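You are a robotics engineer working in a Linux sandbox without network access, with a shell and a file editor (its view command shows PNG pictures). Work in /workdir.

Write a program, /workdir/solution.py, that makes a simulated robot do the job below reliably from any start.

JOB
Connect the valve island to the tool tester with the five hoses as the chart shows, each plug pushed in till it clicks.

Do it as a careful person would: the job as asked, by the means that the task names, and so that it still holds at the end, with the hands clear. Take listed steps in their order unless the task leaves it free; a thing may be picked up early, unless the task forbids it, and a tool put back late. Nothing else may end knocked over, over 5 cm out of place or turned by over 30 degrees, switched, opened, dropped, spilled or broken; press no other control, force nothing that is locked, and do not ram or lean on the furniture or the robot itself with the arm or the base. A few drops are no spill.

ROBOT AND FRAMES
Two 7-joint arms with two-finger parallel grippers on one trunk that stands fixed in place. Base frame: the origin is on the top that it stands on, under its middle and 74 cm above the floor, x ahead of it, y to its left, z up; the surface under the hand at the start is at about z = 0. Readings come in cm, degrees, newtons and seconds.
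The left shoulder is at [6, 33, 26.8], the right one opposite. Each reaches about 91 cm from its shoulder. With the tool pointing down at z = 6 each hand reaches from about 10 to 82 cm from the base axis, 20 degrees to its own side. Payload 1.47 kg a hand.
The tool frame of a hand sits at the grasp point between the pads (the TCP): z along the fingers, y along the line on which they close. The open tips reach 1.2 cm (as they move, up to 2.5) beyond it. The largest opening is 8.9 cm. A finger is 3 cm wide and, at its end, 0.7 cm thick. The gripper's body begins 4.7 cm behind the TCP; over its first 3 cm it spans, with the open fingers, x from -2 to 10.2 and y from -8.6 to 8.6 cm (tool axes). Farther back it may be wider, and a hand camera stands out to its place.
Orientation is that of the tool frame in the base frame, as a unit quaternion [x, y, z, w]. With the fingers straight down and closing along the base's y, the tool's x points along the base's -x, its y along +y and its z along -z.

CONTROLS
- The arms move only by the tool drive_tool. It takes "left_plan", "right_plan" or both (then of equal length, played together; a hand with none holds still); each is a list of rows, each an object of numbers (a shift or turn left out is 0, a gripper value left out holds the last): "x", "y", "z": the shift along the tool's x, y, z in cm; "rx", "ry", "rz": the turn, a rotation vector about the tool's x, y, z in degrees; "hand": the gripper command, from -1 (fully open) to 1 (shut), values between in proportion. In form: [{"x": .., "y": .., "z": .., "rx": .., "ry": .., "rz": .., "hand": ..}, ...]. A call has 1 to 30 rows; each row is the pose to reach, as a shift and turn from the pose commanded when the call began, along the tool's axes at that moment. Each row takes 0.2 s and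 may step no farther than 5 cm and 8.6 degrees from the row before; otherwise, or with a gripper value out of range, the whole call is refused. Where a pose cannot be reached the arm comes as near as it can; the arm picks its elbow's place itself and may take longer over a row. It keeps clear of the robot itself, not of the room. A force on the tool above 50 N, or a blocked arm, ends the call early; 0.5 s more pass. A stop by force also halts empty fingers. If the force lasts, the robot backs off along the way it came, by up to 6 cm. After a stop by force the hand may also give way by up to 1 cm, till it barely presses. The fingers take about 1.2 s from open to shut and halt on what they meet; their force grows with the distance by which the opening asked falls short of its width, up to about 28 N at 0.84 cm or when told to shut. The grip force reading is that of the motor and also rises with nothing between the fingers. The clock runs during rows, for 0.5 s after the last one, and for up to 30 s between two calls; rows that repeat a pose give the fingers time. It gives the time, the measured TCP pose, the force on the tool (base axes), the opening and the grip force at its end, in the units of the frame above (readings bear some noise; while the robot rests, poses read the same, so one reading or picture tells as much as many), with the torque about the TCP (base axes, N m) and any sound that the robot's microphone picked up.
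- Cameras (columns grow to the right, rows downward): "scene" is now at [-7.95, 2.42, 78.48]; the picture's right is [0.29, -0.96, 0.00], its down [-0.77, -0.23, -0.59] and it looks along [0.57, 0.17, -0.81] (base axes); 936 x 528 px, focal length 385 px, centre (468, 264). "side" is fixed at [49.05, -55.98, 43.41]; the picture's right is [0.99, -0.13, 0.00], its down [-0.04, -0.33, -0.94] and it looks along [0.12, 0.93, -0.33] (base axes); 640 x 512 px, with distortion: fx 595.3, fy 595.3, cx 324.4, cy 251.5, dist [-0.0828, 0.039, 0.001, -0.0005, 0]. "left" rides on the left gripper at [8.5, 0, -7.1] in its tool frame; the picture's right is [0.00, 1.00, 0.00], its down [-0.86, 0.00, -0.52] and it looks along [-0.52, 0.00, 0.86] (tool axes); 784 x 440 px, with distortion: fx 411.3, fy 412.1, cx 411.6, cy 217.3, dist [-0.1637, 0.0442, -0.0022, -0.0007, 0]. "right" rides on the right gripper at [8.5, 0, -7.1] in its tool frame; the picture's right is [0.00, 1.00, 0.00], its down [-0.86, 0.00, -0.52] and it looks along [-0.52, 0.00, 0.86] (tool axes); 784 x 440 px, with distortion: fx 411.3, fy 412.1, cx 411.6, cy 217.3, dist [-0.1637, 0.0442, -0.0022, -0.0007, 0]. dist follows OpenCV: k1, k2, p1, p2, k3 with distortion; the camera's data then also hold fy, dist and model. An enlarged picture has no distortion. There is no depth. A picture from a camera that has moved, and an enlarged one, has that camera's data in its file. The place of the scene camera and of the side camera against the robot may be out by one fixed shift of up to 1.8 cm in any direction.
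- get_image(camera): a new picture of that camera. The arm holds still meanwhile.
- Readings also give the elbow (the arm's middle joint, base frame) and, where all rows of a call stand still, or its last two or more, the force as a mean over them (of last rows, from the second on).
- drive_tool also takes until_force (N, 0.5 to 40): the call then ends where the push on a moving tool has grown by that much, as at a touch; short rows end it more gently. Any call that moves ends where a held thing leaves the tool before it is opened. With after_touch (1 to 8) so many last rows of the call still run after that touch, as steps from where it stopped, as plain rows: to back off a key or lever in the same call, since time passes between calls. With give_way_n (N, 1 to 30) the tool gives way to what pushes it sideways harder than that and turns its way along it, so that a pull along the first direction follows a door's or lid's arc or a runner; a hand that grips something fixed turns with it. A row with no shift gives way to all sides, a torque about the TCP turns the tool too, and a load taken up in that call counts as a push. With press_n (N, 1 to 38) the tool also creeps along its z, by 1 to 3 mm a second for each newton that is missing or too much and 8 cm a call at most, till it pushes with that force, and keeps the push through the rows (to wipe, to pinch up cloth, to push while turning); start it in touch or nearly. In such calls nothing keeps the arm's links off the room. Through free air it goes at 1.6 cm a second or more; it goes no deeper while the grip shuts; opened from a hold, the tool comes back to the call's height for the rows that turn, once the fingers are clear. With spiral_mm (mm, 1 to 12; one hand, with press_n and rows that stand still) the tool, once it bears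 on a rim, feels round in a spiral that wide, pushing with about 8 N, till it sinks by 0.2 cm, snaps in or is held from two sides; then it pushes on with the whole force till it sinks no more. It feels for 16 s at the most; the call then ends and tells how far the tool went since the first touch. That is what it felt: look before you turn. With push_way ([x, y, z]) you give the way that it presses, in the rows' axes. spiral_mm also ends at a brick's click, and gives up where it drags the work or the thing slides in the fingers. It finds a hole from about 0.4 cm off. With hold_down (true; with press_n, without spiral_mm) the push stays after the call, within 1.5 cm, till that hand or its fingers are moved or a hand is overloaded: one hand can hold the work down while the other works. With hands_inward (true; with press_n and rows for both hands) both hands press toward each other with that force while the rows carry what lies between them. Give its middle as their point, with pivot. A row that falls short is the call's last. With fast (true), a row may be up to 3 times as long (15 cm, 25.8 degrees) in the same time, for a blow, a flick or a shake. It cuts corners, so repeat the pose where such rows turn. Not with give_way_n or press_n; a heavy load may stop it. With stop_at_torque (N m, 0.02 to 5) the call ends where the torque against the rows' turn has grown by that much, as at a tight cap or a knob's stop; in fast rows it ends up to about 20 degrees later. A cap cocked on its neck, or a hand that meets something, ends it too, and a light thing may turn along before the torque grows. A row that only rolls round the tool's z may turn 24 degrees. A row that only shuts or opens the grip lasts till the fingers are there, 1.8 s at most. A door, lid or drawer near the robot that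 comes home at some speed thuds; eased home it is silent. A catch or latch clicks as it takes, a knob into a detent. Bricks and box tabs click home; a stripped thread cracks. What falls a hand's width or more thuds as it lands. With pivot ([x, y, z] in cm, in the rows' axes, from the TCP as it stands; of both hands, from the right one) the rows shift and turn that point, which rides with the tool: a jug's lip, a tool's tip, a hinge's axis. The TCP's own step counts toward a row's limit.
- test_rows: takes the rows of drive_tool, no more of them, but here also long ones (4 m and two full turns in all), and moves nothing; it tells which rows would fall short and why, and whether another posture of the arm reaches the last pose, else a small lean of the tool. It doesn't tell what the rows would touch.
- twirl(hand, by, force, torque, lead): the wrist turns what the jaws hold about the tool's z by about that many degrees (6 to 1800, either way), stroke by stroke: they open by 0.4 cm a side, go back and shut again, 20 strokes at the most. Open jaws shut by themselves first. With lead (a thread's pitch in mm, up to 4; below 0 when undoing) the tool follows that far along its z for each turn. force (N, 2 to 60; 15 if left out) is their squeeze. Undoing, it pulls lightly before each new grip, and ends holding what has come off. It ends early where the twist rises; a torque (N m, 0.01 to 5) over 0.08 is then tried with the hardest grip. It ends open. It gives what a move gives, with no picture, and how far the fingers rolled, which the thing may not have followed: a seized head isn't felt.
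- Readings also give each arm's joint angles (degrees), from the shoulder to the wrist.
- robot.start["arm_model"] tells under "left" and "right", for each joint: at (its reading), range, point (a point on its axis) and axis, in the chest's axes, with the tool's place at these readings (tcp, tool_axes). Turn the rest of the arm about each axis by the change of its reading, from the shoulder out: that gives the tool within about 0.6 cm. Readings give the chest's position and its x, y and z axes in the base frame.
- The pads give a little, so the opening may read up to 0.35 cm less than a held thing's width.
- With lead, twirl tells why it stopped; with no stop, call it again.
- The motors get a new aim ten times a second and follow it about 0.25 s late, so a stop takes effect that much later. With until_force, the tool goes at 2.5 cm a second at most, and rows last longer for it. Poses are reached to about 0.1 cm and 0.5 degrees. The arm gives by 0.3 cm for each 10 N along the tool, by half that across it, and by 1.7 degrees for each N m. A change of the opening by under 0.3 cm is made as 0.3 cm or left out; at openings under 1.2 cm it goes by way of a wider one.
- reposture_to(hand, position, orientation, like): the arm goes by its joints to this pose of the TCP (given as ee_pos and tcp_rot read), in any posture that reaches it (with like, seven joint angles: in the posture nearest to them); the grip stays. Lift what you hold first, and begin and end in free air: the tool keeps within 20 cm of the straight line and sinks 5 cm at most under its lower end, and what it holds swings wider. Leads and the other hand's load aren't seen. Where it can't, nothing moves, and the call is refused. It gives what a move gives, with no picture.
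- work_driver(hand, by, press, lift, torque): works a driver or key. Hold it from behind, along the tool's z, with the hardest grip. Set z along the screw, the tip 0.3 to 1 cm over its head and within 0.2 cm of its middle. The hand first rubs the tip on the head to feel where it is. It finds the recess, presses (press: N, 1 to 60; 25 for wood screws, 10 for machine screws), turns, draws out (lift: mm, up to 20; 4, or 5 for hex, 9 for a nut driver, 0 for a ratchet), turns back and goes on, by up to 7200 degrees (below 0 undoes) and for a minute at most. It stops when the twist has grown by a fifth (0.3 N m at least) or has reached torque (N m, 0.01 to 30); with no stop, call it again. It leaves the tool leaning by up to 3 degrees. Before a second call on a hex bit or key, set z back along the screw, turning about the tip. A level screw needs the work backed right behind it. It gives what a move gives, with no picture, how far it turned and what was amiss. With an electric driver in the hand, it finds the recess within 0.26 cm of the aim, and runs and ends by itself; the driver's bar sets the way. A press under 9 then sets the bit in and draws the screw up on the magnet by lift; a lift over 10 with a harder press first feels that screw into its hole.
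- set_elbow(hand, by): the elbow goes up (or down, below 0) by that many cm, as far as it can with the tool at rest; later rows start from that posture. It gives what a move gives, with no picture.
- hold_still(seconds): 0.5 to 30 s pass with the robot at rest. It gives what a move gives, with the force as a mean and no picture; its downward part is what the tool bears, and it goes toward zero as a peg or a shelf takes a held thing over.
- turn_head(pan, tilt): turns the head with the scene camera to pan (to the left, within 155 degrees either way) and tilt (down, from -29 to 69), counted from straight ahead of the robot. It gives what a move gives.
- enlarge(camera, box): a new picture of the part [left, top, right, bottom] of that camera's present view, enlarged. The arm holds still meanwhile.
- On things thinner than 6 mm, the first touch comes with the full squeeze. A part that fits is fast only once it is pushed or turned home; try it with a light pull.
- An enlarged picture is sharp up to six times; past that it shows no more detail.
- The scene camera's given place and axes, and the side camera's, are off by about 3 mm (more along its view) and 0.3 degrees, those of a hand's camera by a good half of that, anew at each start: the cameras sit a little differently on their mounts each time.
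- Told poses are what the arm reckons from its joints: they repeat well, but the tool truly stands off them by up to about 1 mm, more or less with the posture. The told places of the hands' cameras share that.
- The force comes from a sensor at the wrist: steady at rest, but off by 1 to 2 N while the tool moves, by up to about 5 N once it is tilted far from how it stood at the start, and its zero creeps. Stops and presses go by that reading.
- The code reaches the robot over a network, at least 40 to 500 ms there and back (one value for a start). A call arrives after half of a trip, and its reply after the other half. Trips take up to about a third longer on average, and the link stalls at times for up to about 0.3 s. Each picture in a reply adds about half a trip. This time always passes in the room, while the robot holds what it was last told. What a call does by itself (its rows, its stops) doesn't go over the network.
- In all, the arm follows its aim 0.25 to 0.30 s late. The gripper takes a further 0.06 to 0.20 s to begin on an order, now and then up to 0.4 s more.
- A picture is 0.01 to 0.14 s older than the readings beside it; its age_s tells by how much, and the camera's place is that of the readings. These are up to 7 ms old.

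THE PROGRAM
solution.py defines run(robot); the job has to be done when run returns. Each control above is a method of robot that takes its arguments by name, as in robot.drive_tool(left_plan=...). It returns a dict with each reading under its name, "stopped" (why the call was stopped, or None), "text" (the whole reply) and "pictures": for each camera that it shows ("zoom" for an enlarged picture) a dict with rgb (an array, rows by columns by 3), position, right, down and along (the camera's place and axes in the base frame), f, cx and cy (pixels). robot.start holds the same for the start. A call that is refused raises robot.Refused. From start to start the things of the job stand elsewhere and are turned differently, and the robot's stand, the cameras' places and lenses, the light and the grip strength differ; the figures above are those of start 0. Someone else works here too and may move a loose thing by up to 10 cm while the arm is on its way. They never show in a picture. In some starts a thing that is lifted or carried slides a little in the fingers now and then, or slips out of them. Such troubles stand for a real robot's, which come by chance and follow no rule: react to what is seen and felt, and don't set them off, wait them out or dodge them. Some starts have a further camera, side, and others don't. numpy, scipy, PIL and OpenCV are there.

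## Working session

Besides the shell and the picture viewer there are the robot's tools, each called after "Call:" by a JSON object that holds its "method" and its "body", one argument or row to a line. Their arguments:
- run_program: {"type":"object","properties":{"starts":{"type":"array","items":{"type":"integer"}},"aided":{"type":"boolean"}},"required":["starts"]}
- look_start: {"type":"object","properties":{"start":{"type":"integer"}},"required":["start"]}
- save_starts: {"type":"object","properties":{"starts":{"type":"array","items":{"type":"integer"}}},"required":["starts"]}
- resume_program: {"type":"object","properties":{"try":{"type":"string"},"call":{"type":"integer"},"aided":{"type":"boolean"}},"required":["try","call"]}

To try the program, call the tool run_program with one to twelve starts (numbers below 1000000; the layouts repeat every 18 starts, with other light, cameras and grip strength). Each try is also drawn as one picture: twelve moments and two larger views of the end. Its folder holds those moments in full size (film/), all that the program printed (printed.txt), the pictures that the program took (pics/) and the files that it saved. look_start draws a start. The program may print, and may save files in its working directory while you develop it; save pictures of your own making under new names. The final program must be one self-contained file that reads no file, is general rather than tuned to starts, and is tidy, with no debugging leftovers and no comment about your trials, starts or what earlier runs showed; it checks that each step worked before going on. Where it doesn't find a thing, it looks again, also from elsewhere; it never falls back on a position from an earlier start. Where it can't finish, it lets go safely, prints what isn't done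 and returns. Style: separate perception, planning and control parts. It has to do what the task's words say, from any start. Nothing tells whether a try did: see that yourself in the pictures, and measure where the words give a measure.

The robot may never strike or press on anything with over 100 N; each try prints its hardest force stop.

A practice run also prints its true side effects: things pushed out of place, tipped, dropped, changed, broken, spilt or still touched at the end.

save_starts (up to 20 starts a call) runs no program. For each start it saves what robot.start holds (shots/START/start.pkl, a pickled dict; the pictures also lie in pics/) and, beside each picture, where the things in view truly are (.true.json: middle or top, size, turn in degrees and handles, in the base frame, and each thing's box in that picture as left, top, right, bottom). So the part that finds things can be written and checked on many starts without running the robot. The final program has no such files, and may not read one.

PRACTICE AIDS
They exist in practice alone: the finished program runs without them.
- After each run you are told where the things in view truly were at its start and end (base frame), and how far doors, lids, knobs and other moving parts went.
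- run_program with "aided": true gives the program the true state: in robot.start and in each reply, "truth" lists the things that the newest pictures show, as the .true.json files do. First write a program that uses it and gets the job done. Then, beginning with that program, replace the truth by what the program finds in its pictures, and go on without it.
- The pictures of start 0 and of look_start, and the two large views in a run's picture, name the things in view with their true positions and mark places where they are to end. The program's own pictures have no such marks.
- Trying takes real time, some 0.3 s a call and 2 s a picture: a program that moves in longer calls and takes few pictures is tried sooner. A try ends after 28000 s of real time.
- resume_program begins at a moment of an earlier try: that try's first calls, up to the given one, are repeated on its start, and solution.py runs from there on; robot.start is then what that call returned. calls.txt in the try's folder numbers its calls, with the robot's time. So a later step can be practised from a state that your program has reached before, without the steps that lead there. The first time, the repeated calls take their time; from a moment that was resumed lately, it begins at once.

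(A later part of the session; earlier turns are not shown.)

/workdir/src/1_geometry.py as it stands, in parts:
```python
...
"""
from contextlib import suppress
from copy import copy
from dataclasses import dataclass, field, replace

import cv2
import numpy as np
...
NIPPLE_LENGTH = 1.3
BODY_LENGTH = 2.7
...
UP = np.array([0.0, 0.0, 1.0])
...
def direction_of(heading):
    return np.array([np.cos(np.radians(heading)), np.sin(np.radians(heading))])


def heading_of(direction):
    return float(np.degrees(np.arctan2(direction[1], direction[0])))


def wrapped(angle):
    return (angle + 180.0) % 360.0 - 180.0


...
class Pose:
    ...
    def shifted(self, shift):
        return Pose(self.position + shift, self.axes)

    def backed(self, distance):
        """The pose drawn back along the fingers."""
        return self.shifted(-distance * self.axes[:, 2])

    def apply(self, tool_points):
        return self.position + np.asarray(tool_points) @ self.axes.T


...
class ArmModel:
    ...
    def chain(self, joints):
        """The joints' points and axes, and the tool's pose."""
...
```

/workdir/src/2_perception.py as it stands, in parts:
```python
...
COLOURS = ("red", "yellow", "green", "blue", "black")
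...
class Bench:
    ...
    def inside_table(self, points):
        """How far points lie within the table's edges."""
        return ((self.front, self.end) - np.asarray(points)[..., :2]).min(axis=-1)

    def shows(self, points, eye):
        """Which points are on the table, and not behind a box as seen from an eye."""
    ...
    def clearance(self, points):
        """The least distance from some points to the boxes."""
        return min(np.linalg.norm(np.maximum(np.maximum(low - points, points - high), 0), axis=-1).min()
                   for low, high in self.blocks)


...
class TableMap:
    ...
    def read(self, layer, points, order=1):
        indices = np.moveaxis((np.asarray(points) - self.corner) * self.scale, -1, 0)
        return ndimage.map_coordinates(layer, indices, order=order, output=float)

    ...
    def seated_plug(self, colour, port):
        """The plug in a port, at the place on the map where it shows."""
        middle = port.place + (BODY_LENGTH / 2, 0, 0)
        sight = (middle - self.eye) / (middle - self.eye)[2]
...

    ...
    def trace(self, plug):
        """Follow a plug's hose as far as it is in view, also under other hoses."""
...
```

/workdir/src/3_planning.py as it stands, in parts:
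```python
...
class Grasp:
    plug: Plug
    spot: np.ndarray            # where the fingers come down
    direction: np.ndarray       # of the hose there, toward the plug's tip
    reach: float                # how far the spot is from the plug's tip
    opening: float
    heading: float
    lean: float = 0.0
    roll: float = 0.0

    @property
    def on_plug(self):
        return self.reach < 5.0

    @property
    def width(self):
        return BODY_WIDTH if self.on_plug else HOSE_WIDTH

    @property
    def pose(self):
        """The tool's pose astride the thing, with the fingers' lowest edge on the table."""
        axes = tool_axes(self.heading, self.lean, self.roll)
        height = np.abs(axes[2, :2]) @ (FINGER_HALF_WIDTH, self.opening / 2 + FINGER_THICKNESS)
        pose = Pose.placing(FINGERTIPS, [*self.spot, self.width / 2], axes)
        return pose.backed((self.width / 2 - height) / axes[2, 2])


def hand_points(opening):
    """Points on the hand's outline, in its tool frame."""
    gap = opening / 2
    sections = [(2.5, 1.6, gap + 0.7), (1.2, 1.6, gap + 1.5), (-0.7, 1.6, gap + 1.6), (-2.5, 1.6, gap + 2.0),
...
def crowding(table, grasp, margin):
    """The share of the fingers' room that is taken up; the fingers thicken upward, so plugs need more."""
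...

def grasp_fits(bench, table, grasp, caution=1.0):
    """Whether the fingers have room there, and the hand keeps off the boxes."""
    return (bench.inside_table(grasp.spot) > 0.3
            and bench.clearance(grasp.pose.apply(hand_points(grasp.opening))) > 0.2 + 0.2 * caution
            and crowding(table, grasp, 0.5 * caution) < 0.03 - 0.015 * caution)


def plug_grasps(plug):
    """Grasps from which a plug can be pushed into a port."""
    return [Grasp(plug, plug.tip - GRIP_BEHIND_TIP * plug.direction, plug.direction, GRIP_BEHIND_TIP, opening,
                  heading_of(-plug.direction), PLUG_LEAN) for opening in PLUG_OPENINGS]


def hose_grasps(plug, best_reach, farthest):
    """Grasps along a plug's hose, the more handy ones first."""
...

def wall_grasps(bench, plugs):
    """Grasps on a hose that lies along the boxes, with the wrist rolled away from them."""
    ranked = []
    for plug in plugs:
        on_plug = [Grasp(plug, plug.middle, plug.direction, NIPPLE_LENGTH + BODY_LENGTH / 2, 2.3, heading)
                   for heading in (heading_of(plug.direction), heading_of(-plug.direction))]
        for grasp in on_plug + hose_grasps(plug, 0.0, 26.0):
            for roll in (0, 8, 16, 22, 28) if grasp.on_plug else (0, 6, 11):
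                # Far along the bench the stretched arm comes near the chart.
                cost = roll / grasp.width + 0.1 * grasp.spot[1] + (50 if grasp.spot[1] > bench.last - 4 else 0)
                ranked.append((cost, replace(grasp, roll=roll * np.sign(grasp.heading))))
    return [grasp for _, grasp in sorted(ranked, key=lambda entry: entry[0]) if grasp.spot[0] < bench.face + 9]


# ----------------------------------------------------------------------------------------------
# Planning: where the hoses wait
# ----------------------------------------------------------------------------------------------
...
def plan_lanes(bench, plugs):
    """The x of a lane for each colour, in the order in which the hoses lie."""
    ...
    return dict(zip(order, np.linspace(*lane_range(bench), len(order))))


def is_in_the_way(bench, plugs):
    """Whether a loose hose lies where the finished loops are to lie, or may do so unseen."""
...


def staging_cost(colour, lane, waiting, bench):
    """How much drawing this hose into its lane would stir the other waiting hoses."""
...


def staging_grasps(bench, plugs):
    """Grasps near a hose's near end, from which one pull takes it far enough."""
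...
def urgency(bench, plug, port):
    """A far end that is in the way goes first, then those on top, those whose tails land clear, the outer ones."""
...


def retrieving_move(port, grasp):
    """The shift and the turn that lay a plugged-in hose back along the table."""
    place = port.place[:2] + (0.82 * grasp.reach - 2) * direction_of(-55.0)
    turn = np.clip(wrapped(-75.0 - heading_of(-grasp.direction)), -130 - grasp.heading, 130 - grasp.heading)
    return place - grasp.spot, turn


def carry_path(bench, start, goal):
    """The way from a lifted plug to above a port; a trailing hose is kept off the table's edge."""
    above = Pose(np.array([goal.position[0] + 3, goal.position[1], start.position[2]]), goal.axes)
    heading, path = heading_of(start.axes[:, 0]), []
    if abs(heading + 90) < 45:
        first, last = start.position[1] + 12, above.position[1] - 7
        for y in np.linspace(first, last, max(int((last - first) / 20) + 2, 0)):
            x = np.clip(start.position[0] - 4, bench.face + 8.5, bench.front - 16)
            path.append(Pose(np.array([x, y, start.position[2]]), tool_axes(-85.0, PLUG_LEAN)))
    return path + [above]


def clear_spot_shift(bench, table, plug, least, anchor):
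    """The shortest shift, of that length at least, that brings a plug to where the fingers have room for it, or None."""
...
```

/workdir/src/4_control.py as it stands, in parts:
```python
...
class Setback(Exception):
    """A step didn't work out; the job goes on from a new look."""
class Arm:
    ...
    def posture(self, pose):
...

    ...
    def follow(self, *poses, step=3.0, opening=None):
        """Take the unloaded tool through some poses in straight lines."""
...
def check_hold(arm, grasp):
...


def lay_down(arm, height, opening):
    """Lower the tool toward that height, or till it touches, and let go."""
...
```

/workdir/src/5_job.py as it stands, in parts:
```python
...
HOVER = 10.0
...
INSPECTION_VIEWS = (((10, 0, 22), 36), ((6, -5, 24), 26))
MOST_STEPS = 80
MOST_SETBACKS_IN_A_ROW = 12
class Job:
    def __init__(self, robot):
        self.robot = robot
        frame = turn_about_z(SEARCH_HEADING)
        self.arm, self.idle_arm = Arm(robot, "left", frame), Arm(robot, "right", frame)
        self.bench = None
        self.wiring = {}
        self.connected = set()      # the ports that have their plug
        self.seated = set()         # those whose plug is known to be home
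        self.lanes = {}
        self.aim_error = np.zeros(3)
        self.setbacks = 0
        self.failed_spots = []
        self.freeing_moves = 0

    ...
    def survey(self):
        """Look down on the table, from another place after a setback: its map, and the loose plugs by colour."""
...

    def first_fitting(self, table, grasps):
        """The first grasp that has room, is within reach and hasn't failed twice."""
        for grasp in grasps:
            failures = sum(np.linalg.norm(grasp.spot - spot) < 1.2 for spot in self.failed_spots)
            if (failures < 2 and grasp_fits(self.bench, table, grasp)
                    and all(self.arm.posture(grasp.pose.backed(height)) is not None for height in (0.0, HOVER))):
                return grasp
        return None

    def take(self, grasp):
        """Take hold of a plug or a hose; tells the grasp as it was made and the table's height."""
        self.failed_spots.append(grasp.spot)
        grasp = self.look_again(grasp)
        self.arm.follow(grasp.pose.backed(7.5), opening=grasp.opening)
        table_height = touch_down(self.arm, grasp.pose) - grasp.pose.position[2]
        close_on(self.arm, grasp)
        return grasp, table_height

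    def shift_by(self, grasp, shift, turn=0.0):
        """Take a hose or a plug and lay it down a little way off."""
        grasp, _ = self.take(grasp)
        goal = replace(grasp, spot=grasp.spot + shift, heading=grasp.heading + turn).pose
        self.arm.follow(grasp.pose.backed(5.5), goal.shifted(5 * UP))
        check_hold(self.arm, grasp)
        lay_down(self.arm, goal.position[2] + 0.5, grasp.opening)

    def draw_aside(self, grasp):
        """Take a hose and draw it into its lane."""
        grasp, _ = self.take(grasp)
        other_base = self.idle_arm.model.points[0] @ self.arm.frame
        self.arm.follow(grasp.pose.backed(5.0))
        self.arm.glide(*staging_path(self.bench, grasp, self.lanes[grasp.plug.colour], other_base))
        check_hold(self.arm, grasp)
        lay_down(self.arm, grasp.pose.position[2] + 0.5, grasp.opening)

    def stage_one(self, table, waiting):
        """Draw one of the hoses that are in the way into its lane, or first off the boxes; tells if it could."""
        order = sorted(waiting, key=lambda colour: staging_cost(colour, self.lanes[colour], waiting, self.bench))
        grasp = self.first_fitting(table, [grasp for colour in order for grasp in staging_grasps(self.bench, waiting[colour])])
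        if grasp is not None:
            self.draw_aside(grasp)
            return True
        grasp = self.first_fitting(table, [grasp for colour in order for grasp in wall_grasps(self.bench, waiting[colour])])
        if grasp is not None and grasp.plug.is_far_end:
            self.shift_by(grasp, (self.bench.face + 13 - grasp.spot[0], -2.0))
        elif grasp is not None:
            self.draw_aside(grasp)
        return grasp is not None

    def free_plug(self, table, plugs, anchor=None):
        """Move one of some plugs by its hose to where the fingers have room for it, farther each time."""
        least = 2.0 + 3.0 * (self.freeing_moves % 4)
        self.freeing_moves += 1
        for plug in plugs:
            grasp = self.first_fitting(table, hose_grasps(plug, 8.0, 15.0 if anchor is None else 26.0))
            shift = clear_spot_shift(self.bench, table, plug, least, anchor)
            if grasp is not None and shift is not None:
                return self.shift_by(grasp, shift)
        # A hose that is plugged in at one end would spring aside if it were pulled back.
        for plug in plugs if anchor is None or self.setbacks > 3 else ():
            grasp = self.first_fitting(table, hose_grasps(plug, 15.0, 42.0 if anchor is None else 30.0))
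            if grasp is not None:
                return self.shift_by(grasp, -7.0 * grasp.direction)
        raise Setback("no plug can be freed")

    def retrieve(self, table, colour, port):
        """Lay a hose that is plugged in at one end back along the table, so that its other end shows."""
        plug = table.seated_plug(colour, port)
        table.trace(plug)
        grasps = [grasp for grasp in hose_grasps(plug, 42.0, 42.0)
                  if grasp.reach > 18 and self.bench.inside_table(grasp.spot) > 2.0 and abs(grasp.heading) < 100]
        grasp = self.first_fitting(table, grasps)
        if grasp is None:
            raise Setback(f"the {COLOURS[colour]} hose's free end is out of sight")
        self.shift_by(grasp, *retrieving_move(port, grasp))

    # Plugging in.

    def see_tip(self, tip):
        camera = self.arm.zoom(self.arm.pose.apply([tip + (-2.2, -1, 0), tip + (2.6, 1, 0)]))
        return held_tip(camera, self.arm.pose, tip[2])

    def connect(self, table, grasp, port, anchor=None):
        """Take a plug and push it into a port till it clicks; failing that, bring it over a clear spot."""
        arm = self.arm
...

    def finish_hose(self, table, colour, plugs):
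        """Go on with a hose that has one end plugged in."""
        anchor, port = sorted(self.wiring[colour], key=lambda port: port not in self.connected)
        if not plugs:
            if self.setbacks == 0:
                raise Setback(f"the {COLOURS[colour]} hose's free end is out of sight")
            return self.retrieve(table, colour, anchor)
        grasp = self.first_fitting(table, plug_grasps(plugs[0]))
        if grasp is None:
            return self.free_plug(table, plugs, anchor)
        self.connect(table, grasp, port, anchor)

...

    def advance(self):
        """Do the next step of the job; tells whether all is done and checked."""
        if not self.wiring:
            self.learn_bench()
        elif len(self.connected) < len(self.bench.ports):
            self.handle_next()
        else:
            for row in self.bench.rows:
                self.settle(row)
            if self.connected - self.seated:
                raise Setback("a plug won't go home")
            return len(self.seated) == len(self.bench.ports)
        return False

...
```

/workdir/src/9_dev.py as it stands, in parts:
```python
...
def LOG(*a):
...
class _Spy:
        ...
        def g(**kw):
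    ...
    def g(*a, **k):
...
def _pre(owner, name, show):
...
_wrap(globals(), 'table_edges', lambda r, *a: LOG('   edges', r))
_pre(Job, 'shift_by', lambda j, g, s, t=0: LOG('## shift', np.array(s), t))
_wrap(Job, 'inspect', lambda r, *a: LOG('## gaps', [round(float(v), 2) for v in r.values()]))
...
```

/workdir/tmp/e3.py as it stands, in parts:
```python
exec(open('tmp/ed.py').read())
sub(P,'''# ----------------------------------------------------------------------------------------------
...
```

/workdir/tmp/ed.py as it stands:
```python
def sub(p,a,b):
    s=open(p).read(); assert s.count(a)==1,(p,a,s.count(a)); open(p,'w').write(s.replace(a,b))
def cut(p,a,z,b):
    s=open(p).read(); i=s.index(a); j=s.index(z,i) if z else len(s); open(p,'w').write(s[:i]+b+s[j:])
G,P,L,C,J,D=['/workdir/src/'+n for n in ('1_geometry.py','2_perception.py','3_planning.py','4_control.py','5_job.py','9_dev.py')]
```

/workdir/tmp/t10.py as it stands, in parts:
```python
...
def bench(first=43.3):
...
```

View /workdir/tmp/s1.jpg

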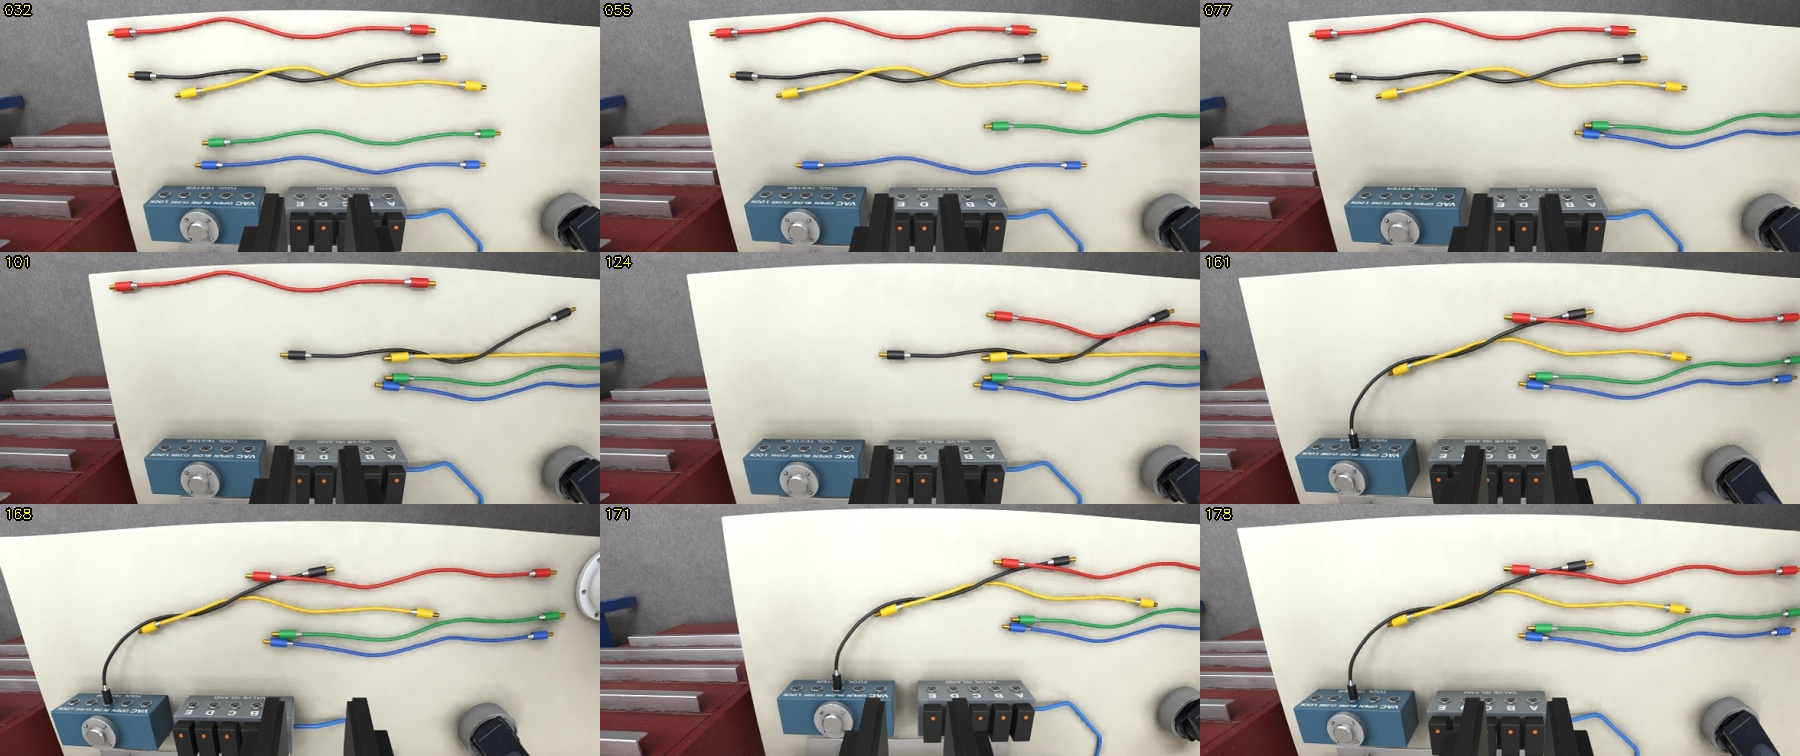

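View /workdir/tmp/s.jpg

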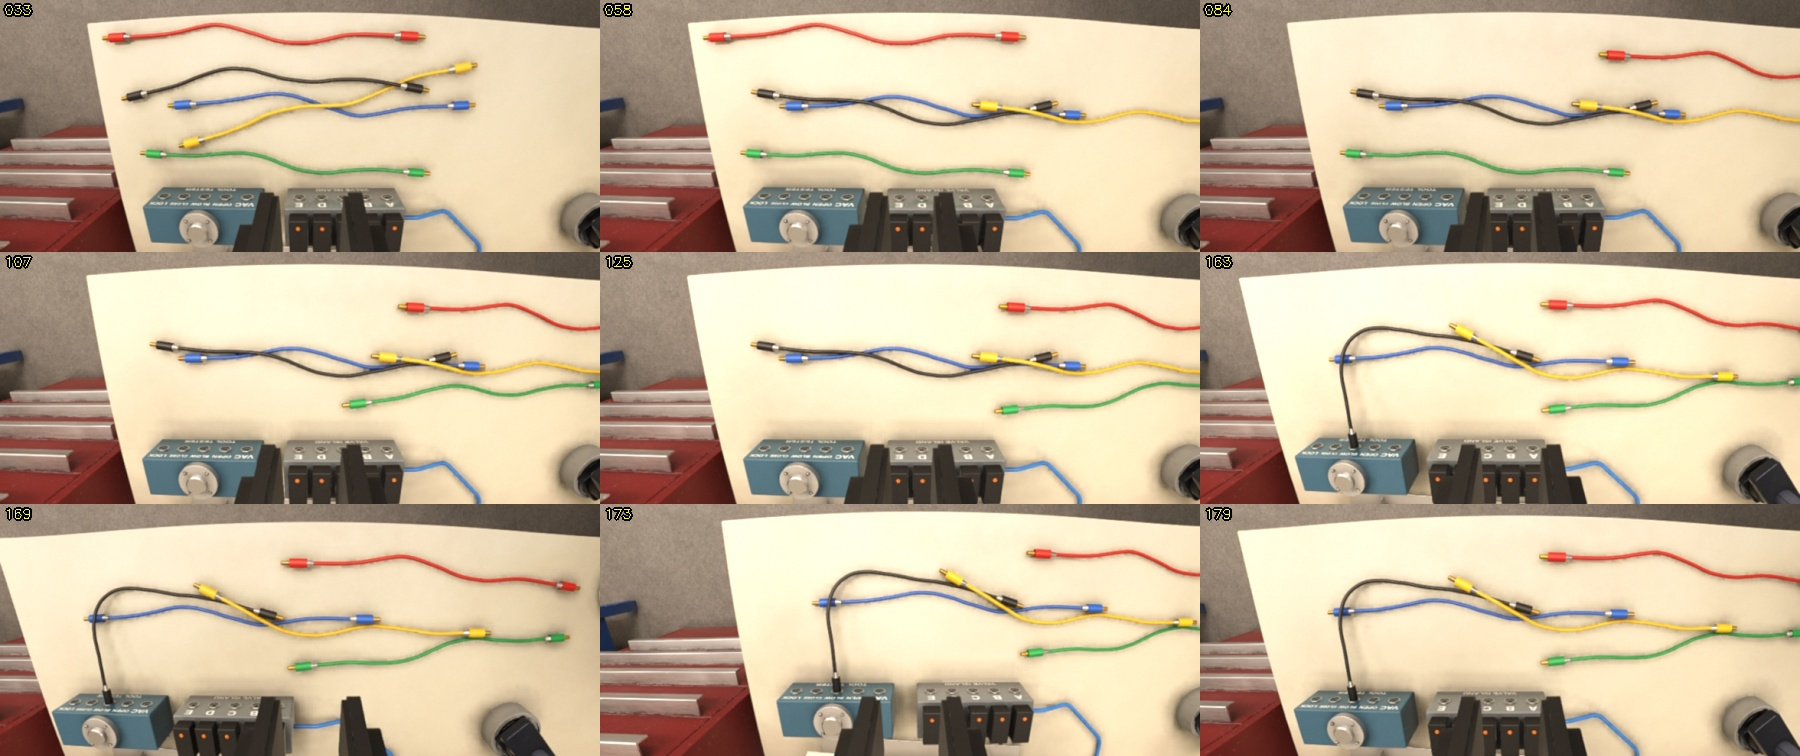

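```bash
cd /workdir && python3 - <<'E'
exec(open('tmp/ed.py').read())
sub(L,'''    roll: float = 0.0

''','''    roll: float = 0.0
    shift: tuple = (0.0, 0.0)   # where it takes the thing, if that is only to be laid down again
    turn: float = 0.0

''')
sub(L,'''        return pose.backed((self.width / 2 - height) / axes[2, 2])
''','''        return pose.backed((self.width / 2 - height) / axes[2, 2])

    @property
    def goal(self):
        return replace(self, spot=self.spot + self.shift, heading=self.heading + self.turn)
''')
cut(L,'def grasp_fits(','def plug_grasps(','''def grasp_fits(bench, table, grasp, caution=1.0):
    """Whether the fingers have room there, and the hand stays over the table and off the boxes."""
    outline = hand_points(grasp.opening)
    return (all(bench.inside_table(stop.spot) > 0.3 and bench.clearance(stop.pose.apply(outline)) > 0.2 + 0.2 * caution
                for stop in (grasp, grasp.goal))
            and crowding(table, grasp, 0.5 * caution) < 0.03 - 0.015 * caution)


''')
cut(L,'def wall_grasps(','# -----','''def wall_grasps(bench, plugs):
    """Grasps on a hose that lies along the boxes, with the wrist rolled away from them."""
    ranked = []
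    for plug in plugs:
        on_plug = [Grasp(plug, plug.middle, plug.direction, NIPPLE_LENGTH + BODY_LENGTH / 2, 2.3, heading)
                   for heading in (heading_of(plug.direction), heading_of(-plug.direction))]
        for grasp in on_plug + hose_grasps(plug, 0.0, 26.0):
            shift = (bench.face + 13 - grasp.spot[0], -2.0)
            for roll in (0, 8, 16, 22, 28) if grasp.on_plug else (0, 6, 11):
                # Far along the bench the stretched arm comes near the chart.
                cost = roll / grasp.width + 0.1 * grasp.spot[1] + (50 if grasp.spot[1] > bench.last - 4 else 0)
                ranked.append((cost, replace(grasp, roll=roll * np.sign(grasp.heading), shift=shift)))
    return [grasp for _, grasp in sorted(ranked, key=lambda entry: entry[0]) if grasp.spot[0] < bench.face + 9]


''')
cut(L,'def retrieving_move(','def carry_path(','''def retrieving_grasps(bench, plug, port):
    """Grasps that lay a plugged-in hose back along the table."""
    grasps = []
    for grasp in hose_grasps(plug, 42.0, 42.0):
        place = port.place[:2] + (0.82 * grasp.reach - 2) * direction_of(-55.0)
        turn = np.clip(wrapped(-75.0 - heading_of(-grasp.direction)), -130 - grasp.heading, 130 - grasp.heading)
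        if grasp.reach > 18 and bench.inside_table(grasp.spot) > 2.0 and abs(grasp.heading) < 100:
            grasps.append(replace(grasp, shift=place - grasp.spot, turn=turn))
    return grasps


''')
open(L,'a').write('''
def carrying_grasps(bench, table, plugs, least, anchor):
    """Grasps that carry one of some plugs by its hose to a clear spot."""
    for plug in plugs:
        shift = clear_spot_shift(bench, table, plug, least, anchor)
        for grasp in hose_grasps(plug, 8.0, 15.0 if anchor is None else 26.0) if shift is not None else ():
            yield replace(grasp, shift=shift)


def withdrawing_grasps(plugs):
    """Grasps that pull one of some plugs back by its hose."""
    return [replace(grasp, shift=-7.0 * grasp.direction) for plug in plugs for grasp in hose_grasps(plug, 15.0, 42.0)]


def clearing_grasps(plugs, loose):
    """Grasps that pull a loose hose along itself, away from one of some plugs that it crowds."""
    for plug in plugs:
        end = np.vstack([plug.tip, plug.middle, plug.hose[:25]])
        for other in loose:
            gap = np.linalg.norm(np.vstack([other.tip, other.middle, other.hose])[:, None] - end, axis=-1).min()
            for grasp in hose_grasps(other, 15.0, 42.0) if other.colour != plug.colour and gap < 2.5 else ():
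                away = np.sign((grasp.spot - plug.middle) @ grasp.direction)
                yield replace(grasp, shift=8.0 * away * grasp.direction)

''')
cut(J,'    def first_fitting(','    def take(','''    def first_fitting(self, table, grasps):
        """The first grasp that has room, is within reach and hasn't failed twice."""
        for grasp in grasps:
            failures = sum(np.linalg.norm(grasp.spot - spot) < 1.2 for spot in self.failed_spots)
            poses = grasp.pose, grasp.pose.backed(HOVER), grasp.goal.pose
            if (failures < 2 and grasp_fits(self.bench, table, grasp)
                    and all(self.arm.posture(pose) is not None for pose in poses)):
                return grasp
        return None

''')
cut(J,'    def shift_by(','    def draw_aside(','''    def shift(self, grasp):
        """Take a hose or a plug and lay it down a little way off."""
        grasp, _ = self.take(grasp)
        goal = grasp.goal.pose
        self.arm.follow(grasp.pose.backed(5.5), goal.shifted(5 * UP))
        check_hold(self.arm, grasp)
        lay_down(self.arm, goal.position[2] + 0.5, grasp.opening)

''')
sub(J,'''        grasp, _ = self.take(grasp)
        other_base''','''        grasp, _ = self.take(grasp)
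        self.pulls[grasp.plug.colour] += 1
        other_base''')
cut(J,'    def stage_one(','    # Plugging in.','''    def stage_one(self, table, waiting):
        """Draw one of the hoses that are in the way into its lane, or first off the boxes; tells if it could."""
        order = sorted(waiting, key=lambda colour: staging_cost(colour, self.lanes[colour], waiting, self.bench))
        grasp = self.first_fitting(table, chain(*(staging_grasps(self.bench, waiting[colour]) for colour in order),
                                                *(wall_grasps(self.bench, waiting[colour]) for colour in order)))
        if grasp is None:
            return False
        if any(grasp.shift) and grasp.plug.is_far_end:
            self.shift(grasp)
        else:
            self.draw_aside(grasp)
        return True

    def free_plug(self, table, plugs, loose, anchor=None):
        """Give the fingers room at one of some plugs; each further try goes about it differently."""
        carrying = carrying_grasps(self.bench, table, plugs, 2.0 + 3.0 * (self.freeing_moves % 4), anchor)
        clearing = clearing_grasps(plugs, loose)
        # A hose that is plugged in at one end springs aside when it is pulled back, so that comes last.
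        withdrawing = withdrawing_grasps(plugs) if anchor is None or self.setbacks > 2 else []
        if self.freeing_moves % 3 == 2:
            grasps = chain(clearing, carrying, withdrawing)
        else:
            grasps = chain(carrying, withdrawing if anchor is None else [], clearing, withdrawing)
        grasp = self.first_fitting(table, grasps)
        if grasp is None:
            raise Setback("no plug can be freed")
        self.freeing_moves += 1
        self.shift(grasp)

    def retrieve(self, table, colour, port):
        """Lay a hose that is plugged in at one end back along the table, so that its other end shows."""
        plug = table.seated_plug(colour, port)
        table.trace(plug)
        grasp = self.first_fitting(table, retrieving_grasps(self.bench, plug, port))
        if grasp is None:
            raise Setback(f"the {COLOURS[colour]} hose's free end is out of sight")
        self.shift(grasp)

''')
cut(J,'    def finish_hose(','    def advance(','''    def finish_hose(self, table, colour, plugs, loose):
        """Go on with a hose that has one end plugged in."""
        anchor, port = sorted(self.wiring[colour], key=lambda port: port not in self.connected)
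        if not plugs:
            if self.setbacks == 0:
                raise Setback(f"the {COLOURS[colour]} hose's free end is out of sight")
            return self.retrieve(table, colour, anchor)
        grasp = self.first_fitting(table, plug_grasps(plugs[0]))
        if grasp is None:
            return self.free_plug(table, plugs, loose, anchor)
        self.connect(table, grasp, port, anchor)

    def begin_hose(self, table, loose):
        """Plug the far end of a waiting hose into its farther port; after many setbacks either end will do."""
        ends = [plug for plug in loose if plug.is_far_end or self.setbacks > 4]
        ends.sort(key=lambda plug: urgency(self.bench, plug, self.wiring[plug.colour][0]), reverse=True)
        grasp = self.first_fitting(table, [grasp for plug in ends for grasp in plug_grasps(plug)])
        if grasp is None:
            return self.free_plug(table, ends, loose)
        self.connect(table, grasp, self.wiring[grasp.plug.colour][0])

    def handle_next(self):
        """Look at the table and do the next thing with a hose."""
        table, plugs = self.survey()
        self.lanes = self.lanes or plan_lanes(self.bench, plugs)
        begun = [colour for colour in plugs if self.connected & set(self.wiring[colour])]
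        loose = [plug for colour in plugs if colour not in begun for plug in plugs[colour]]
        waiting = {colour: found for colour, found in plugs.items()
                   if colour not in begun and self.pulls[colour] < MOST_PULLS and is_in_the_way(self.bench, found)}
        if self.setbacks <= MOST_SETBACKS_IN_A_ROW / 2 and self.stage_one(table, waiting):
            return
        if begun:
            self.finish_hose(table, begun[0], plugs[begun[0]], loose)
        else:
            self.begin_hose(table, loose)

''')
sub(J,'        self.lanes = {}\n','        self.lanes = {}\n        self.pulls = Counter()      # how often each hose has been drawn aside\n')
sub(J,'MOST_STEPS = 80','MOST_PULLS = 4\nMOST_STEPS = 90')
sub(G,'from contextlib import suppress','from collections import Counter\nfrom contextlib import suppress')
sub(G,'from dataclasses import dataclass, field, replace\n','from dataclasses import dataclass, field, replace\nfrom itertools import chain\n')
sub(D,"_pre(Job, 'shift_by', lambda j, g, s, t=0: LOG('## shift', np.array(s), t))","_pre(Job, 'shift', lambda j, g: LOG('## shift', np.array(g.shift), g.turn))")
E
python3 tmp/names.py; tail -c 300 src/3_planning.py | cat -A | tail -5; cat tmp/t2.py
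```

```text
undefined set()
unused []
.hose])[:, None] - end, axis=-1).min()$
            for grasp in hose_grasps(other, 15.0, 42.0) if other.colour != plug.colour and gap < 2.5 else ():$
                away = np.sign((grasp.spot - plug.middle) @ grasp.direction)$
                yield replace(grasp, shift=8.0 * away * grasp.direction)$
$
__name__='x'
exec(open('/workdir/tmp/t_map.py').read())
exec(open('/workdir/src/3_planning.py').read())
def board(s):
    d=json.load(open(f'shots/{s}/pics/000_scene.true.json'))
    t=[t for t in d['things'] if 'chart' in t['name']][0]
    c=np.array(t['centre'])@F;u=np.r_[direction_of(t['yaw']+45),0];n=np.array([u[1],-u[0],0])
    return np.array([c+a*u+b*(np.array([0,0,16.8])-6.5*n) for a in np.linspace(-21,21,43) for b in np.linspace(-1,1,30)]),c,t['yaw']
def clear(s,pose,B):
    st=pickle.load(open(f'shots/{s}/start.pkl','rb'));m=ArmModel(st['arm_model']['left'],np.array(st['chest position']))
    q=plan_posture(m,Pose(F@pose.position,F@pose.axes),np.array(st['pictures']['scene']['position']))
    if q is None: return None
    p=m.chain(q)[0][[1,3,5]]@F
    L=np.vstack([np.linspace(p[0],p[1],15)[3:],np.linspace(p[1],p[2],15)])
    return round(float(np.linalg.norm(L[:,None]-B,axis=-1).min()),1)
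if __name__=='x':
  for s,first in ((8,38.3),(2,38.3),(11,38.3),(10,38.3),(4,43.3),(1,43.3),(3,48.3)):
    B,c,yaw=board(s);last=first+37.4
    print(s,c,yaw,'shoulder',round(float(np.linalg.norm(B-[-19.1,27.6,26.8],axis=1).min()),1),
      'insert last',clear(s,Pose(np.array([9.4,last,6.2]),tool_axes(0,8)),B),
      'carry',clear(s,Pose(np.array([18,last-7,10]),tool_axes(-85,8)),B),
      'survey',clear(s,Pose.viewing((30,first+12,50),21),B),
      'search',clear(s,Pose.viewing((22,72,24),42),B),clear(s,Pose.viewing((29,72,19),62),B),
      'chart',clear(s,Pose.viewing((21,first+8.7,36),70,-10),B),
      'far',[clear(s,Pose(np.array([10,last+dy,z]),tool_axes(-90,8)),B) for dy in (5,9) for z in (2.7,12.7)],
      'inner',clear(s,Pose(np.array([10,first-4.5,2.7]),tool_axes(-90,8)),B),clear(s,Pose(np.array([10,first-42,2.7]),tool_axes(90,0)),B),clear(s,Pose(np.array([14,first-42,2.7]),tool_axes(90,0)),B))
```

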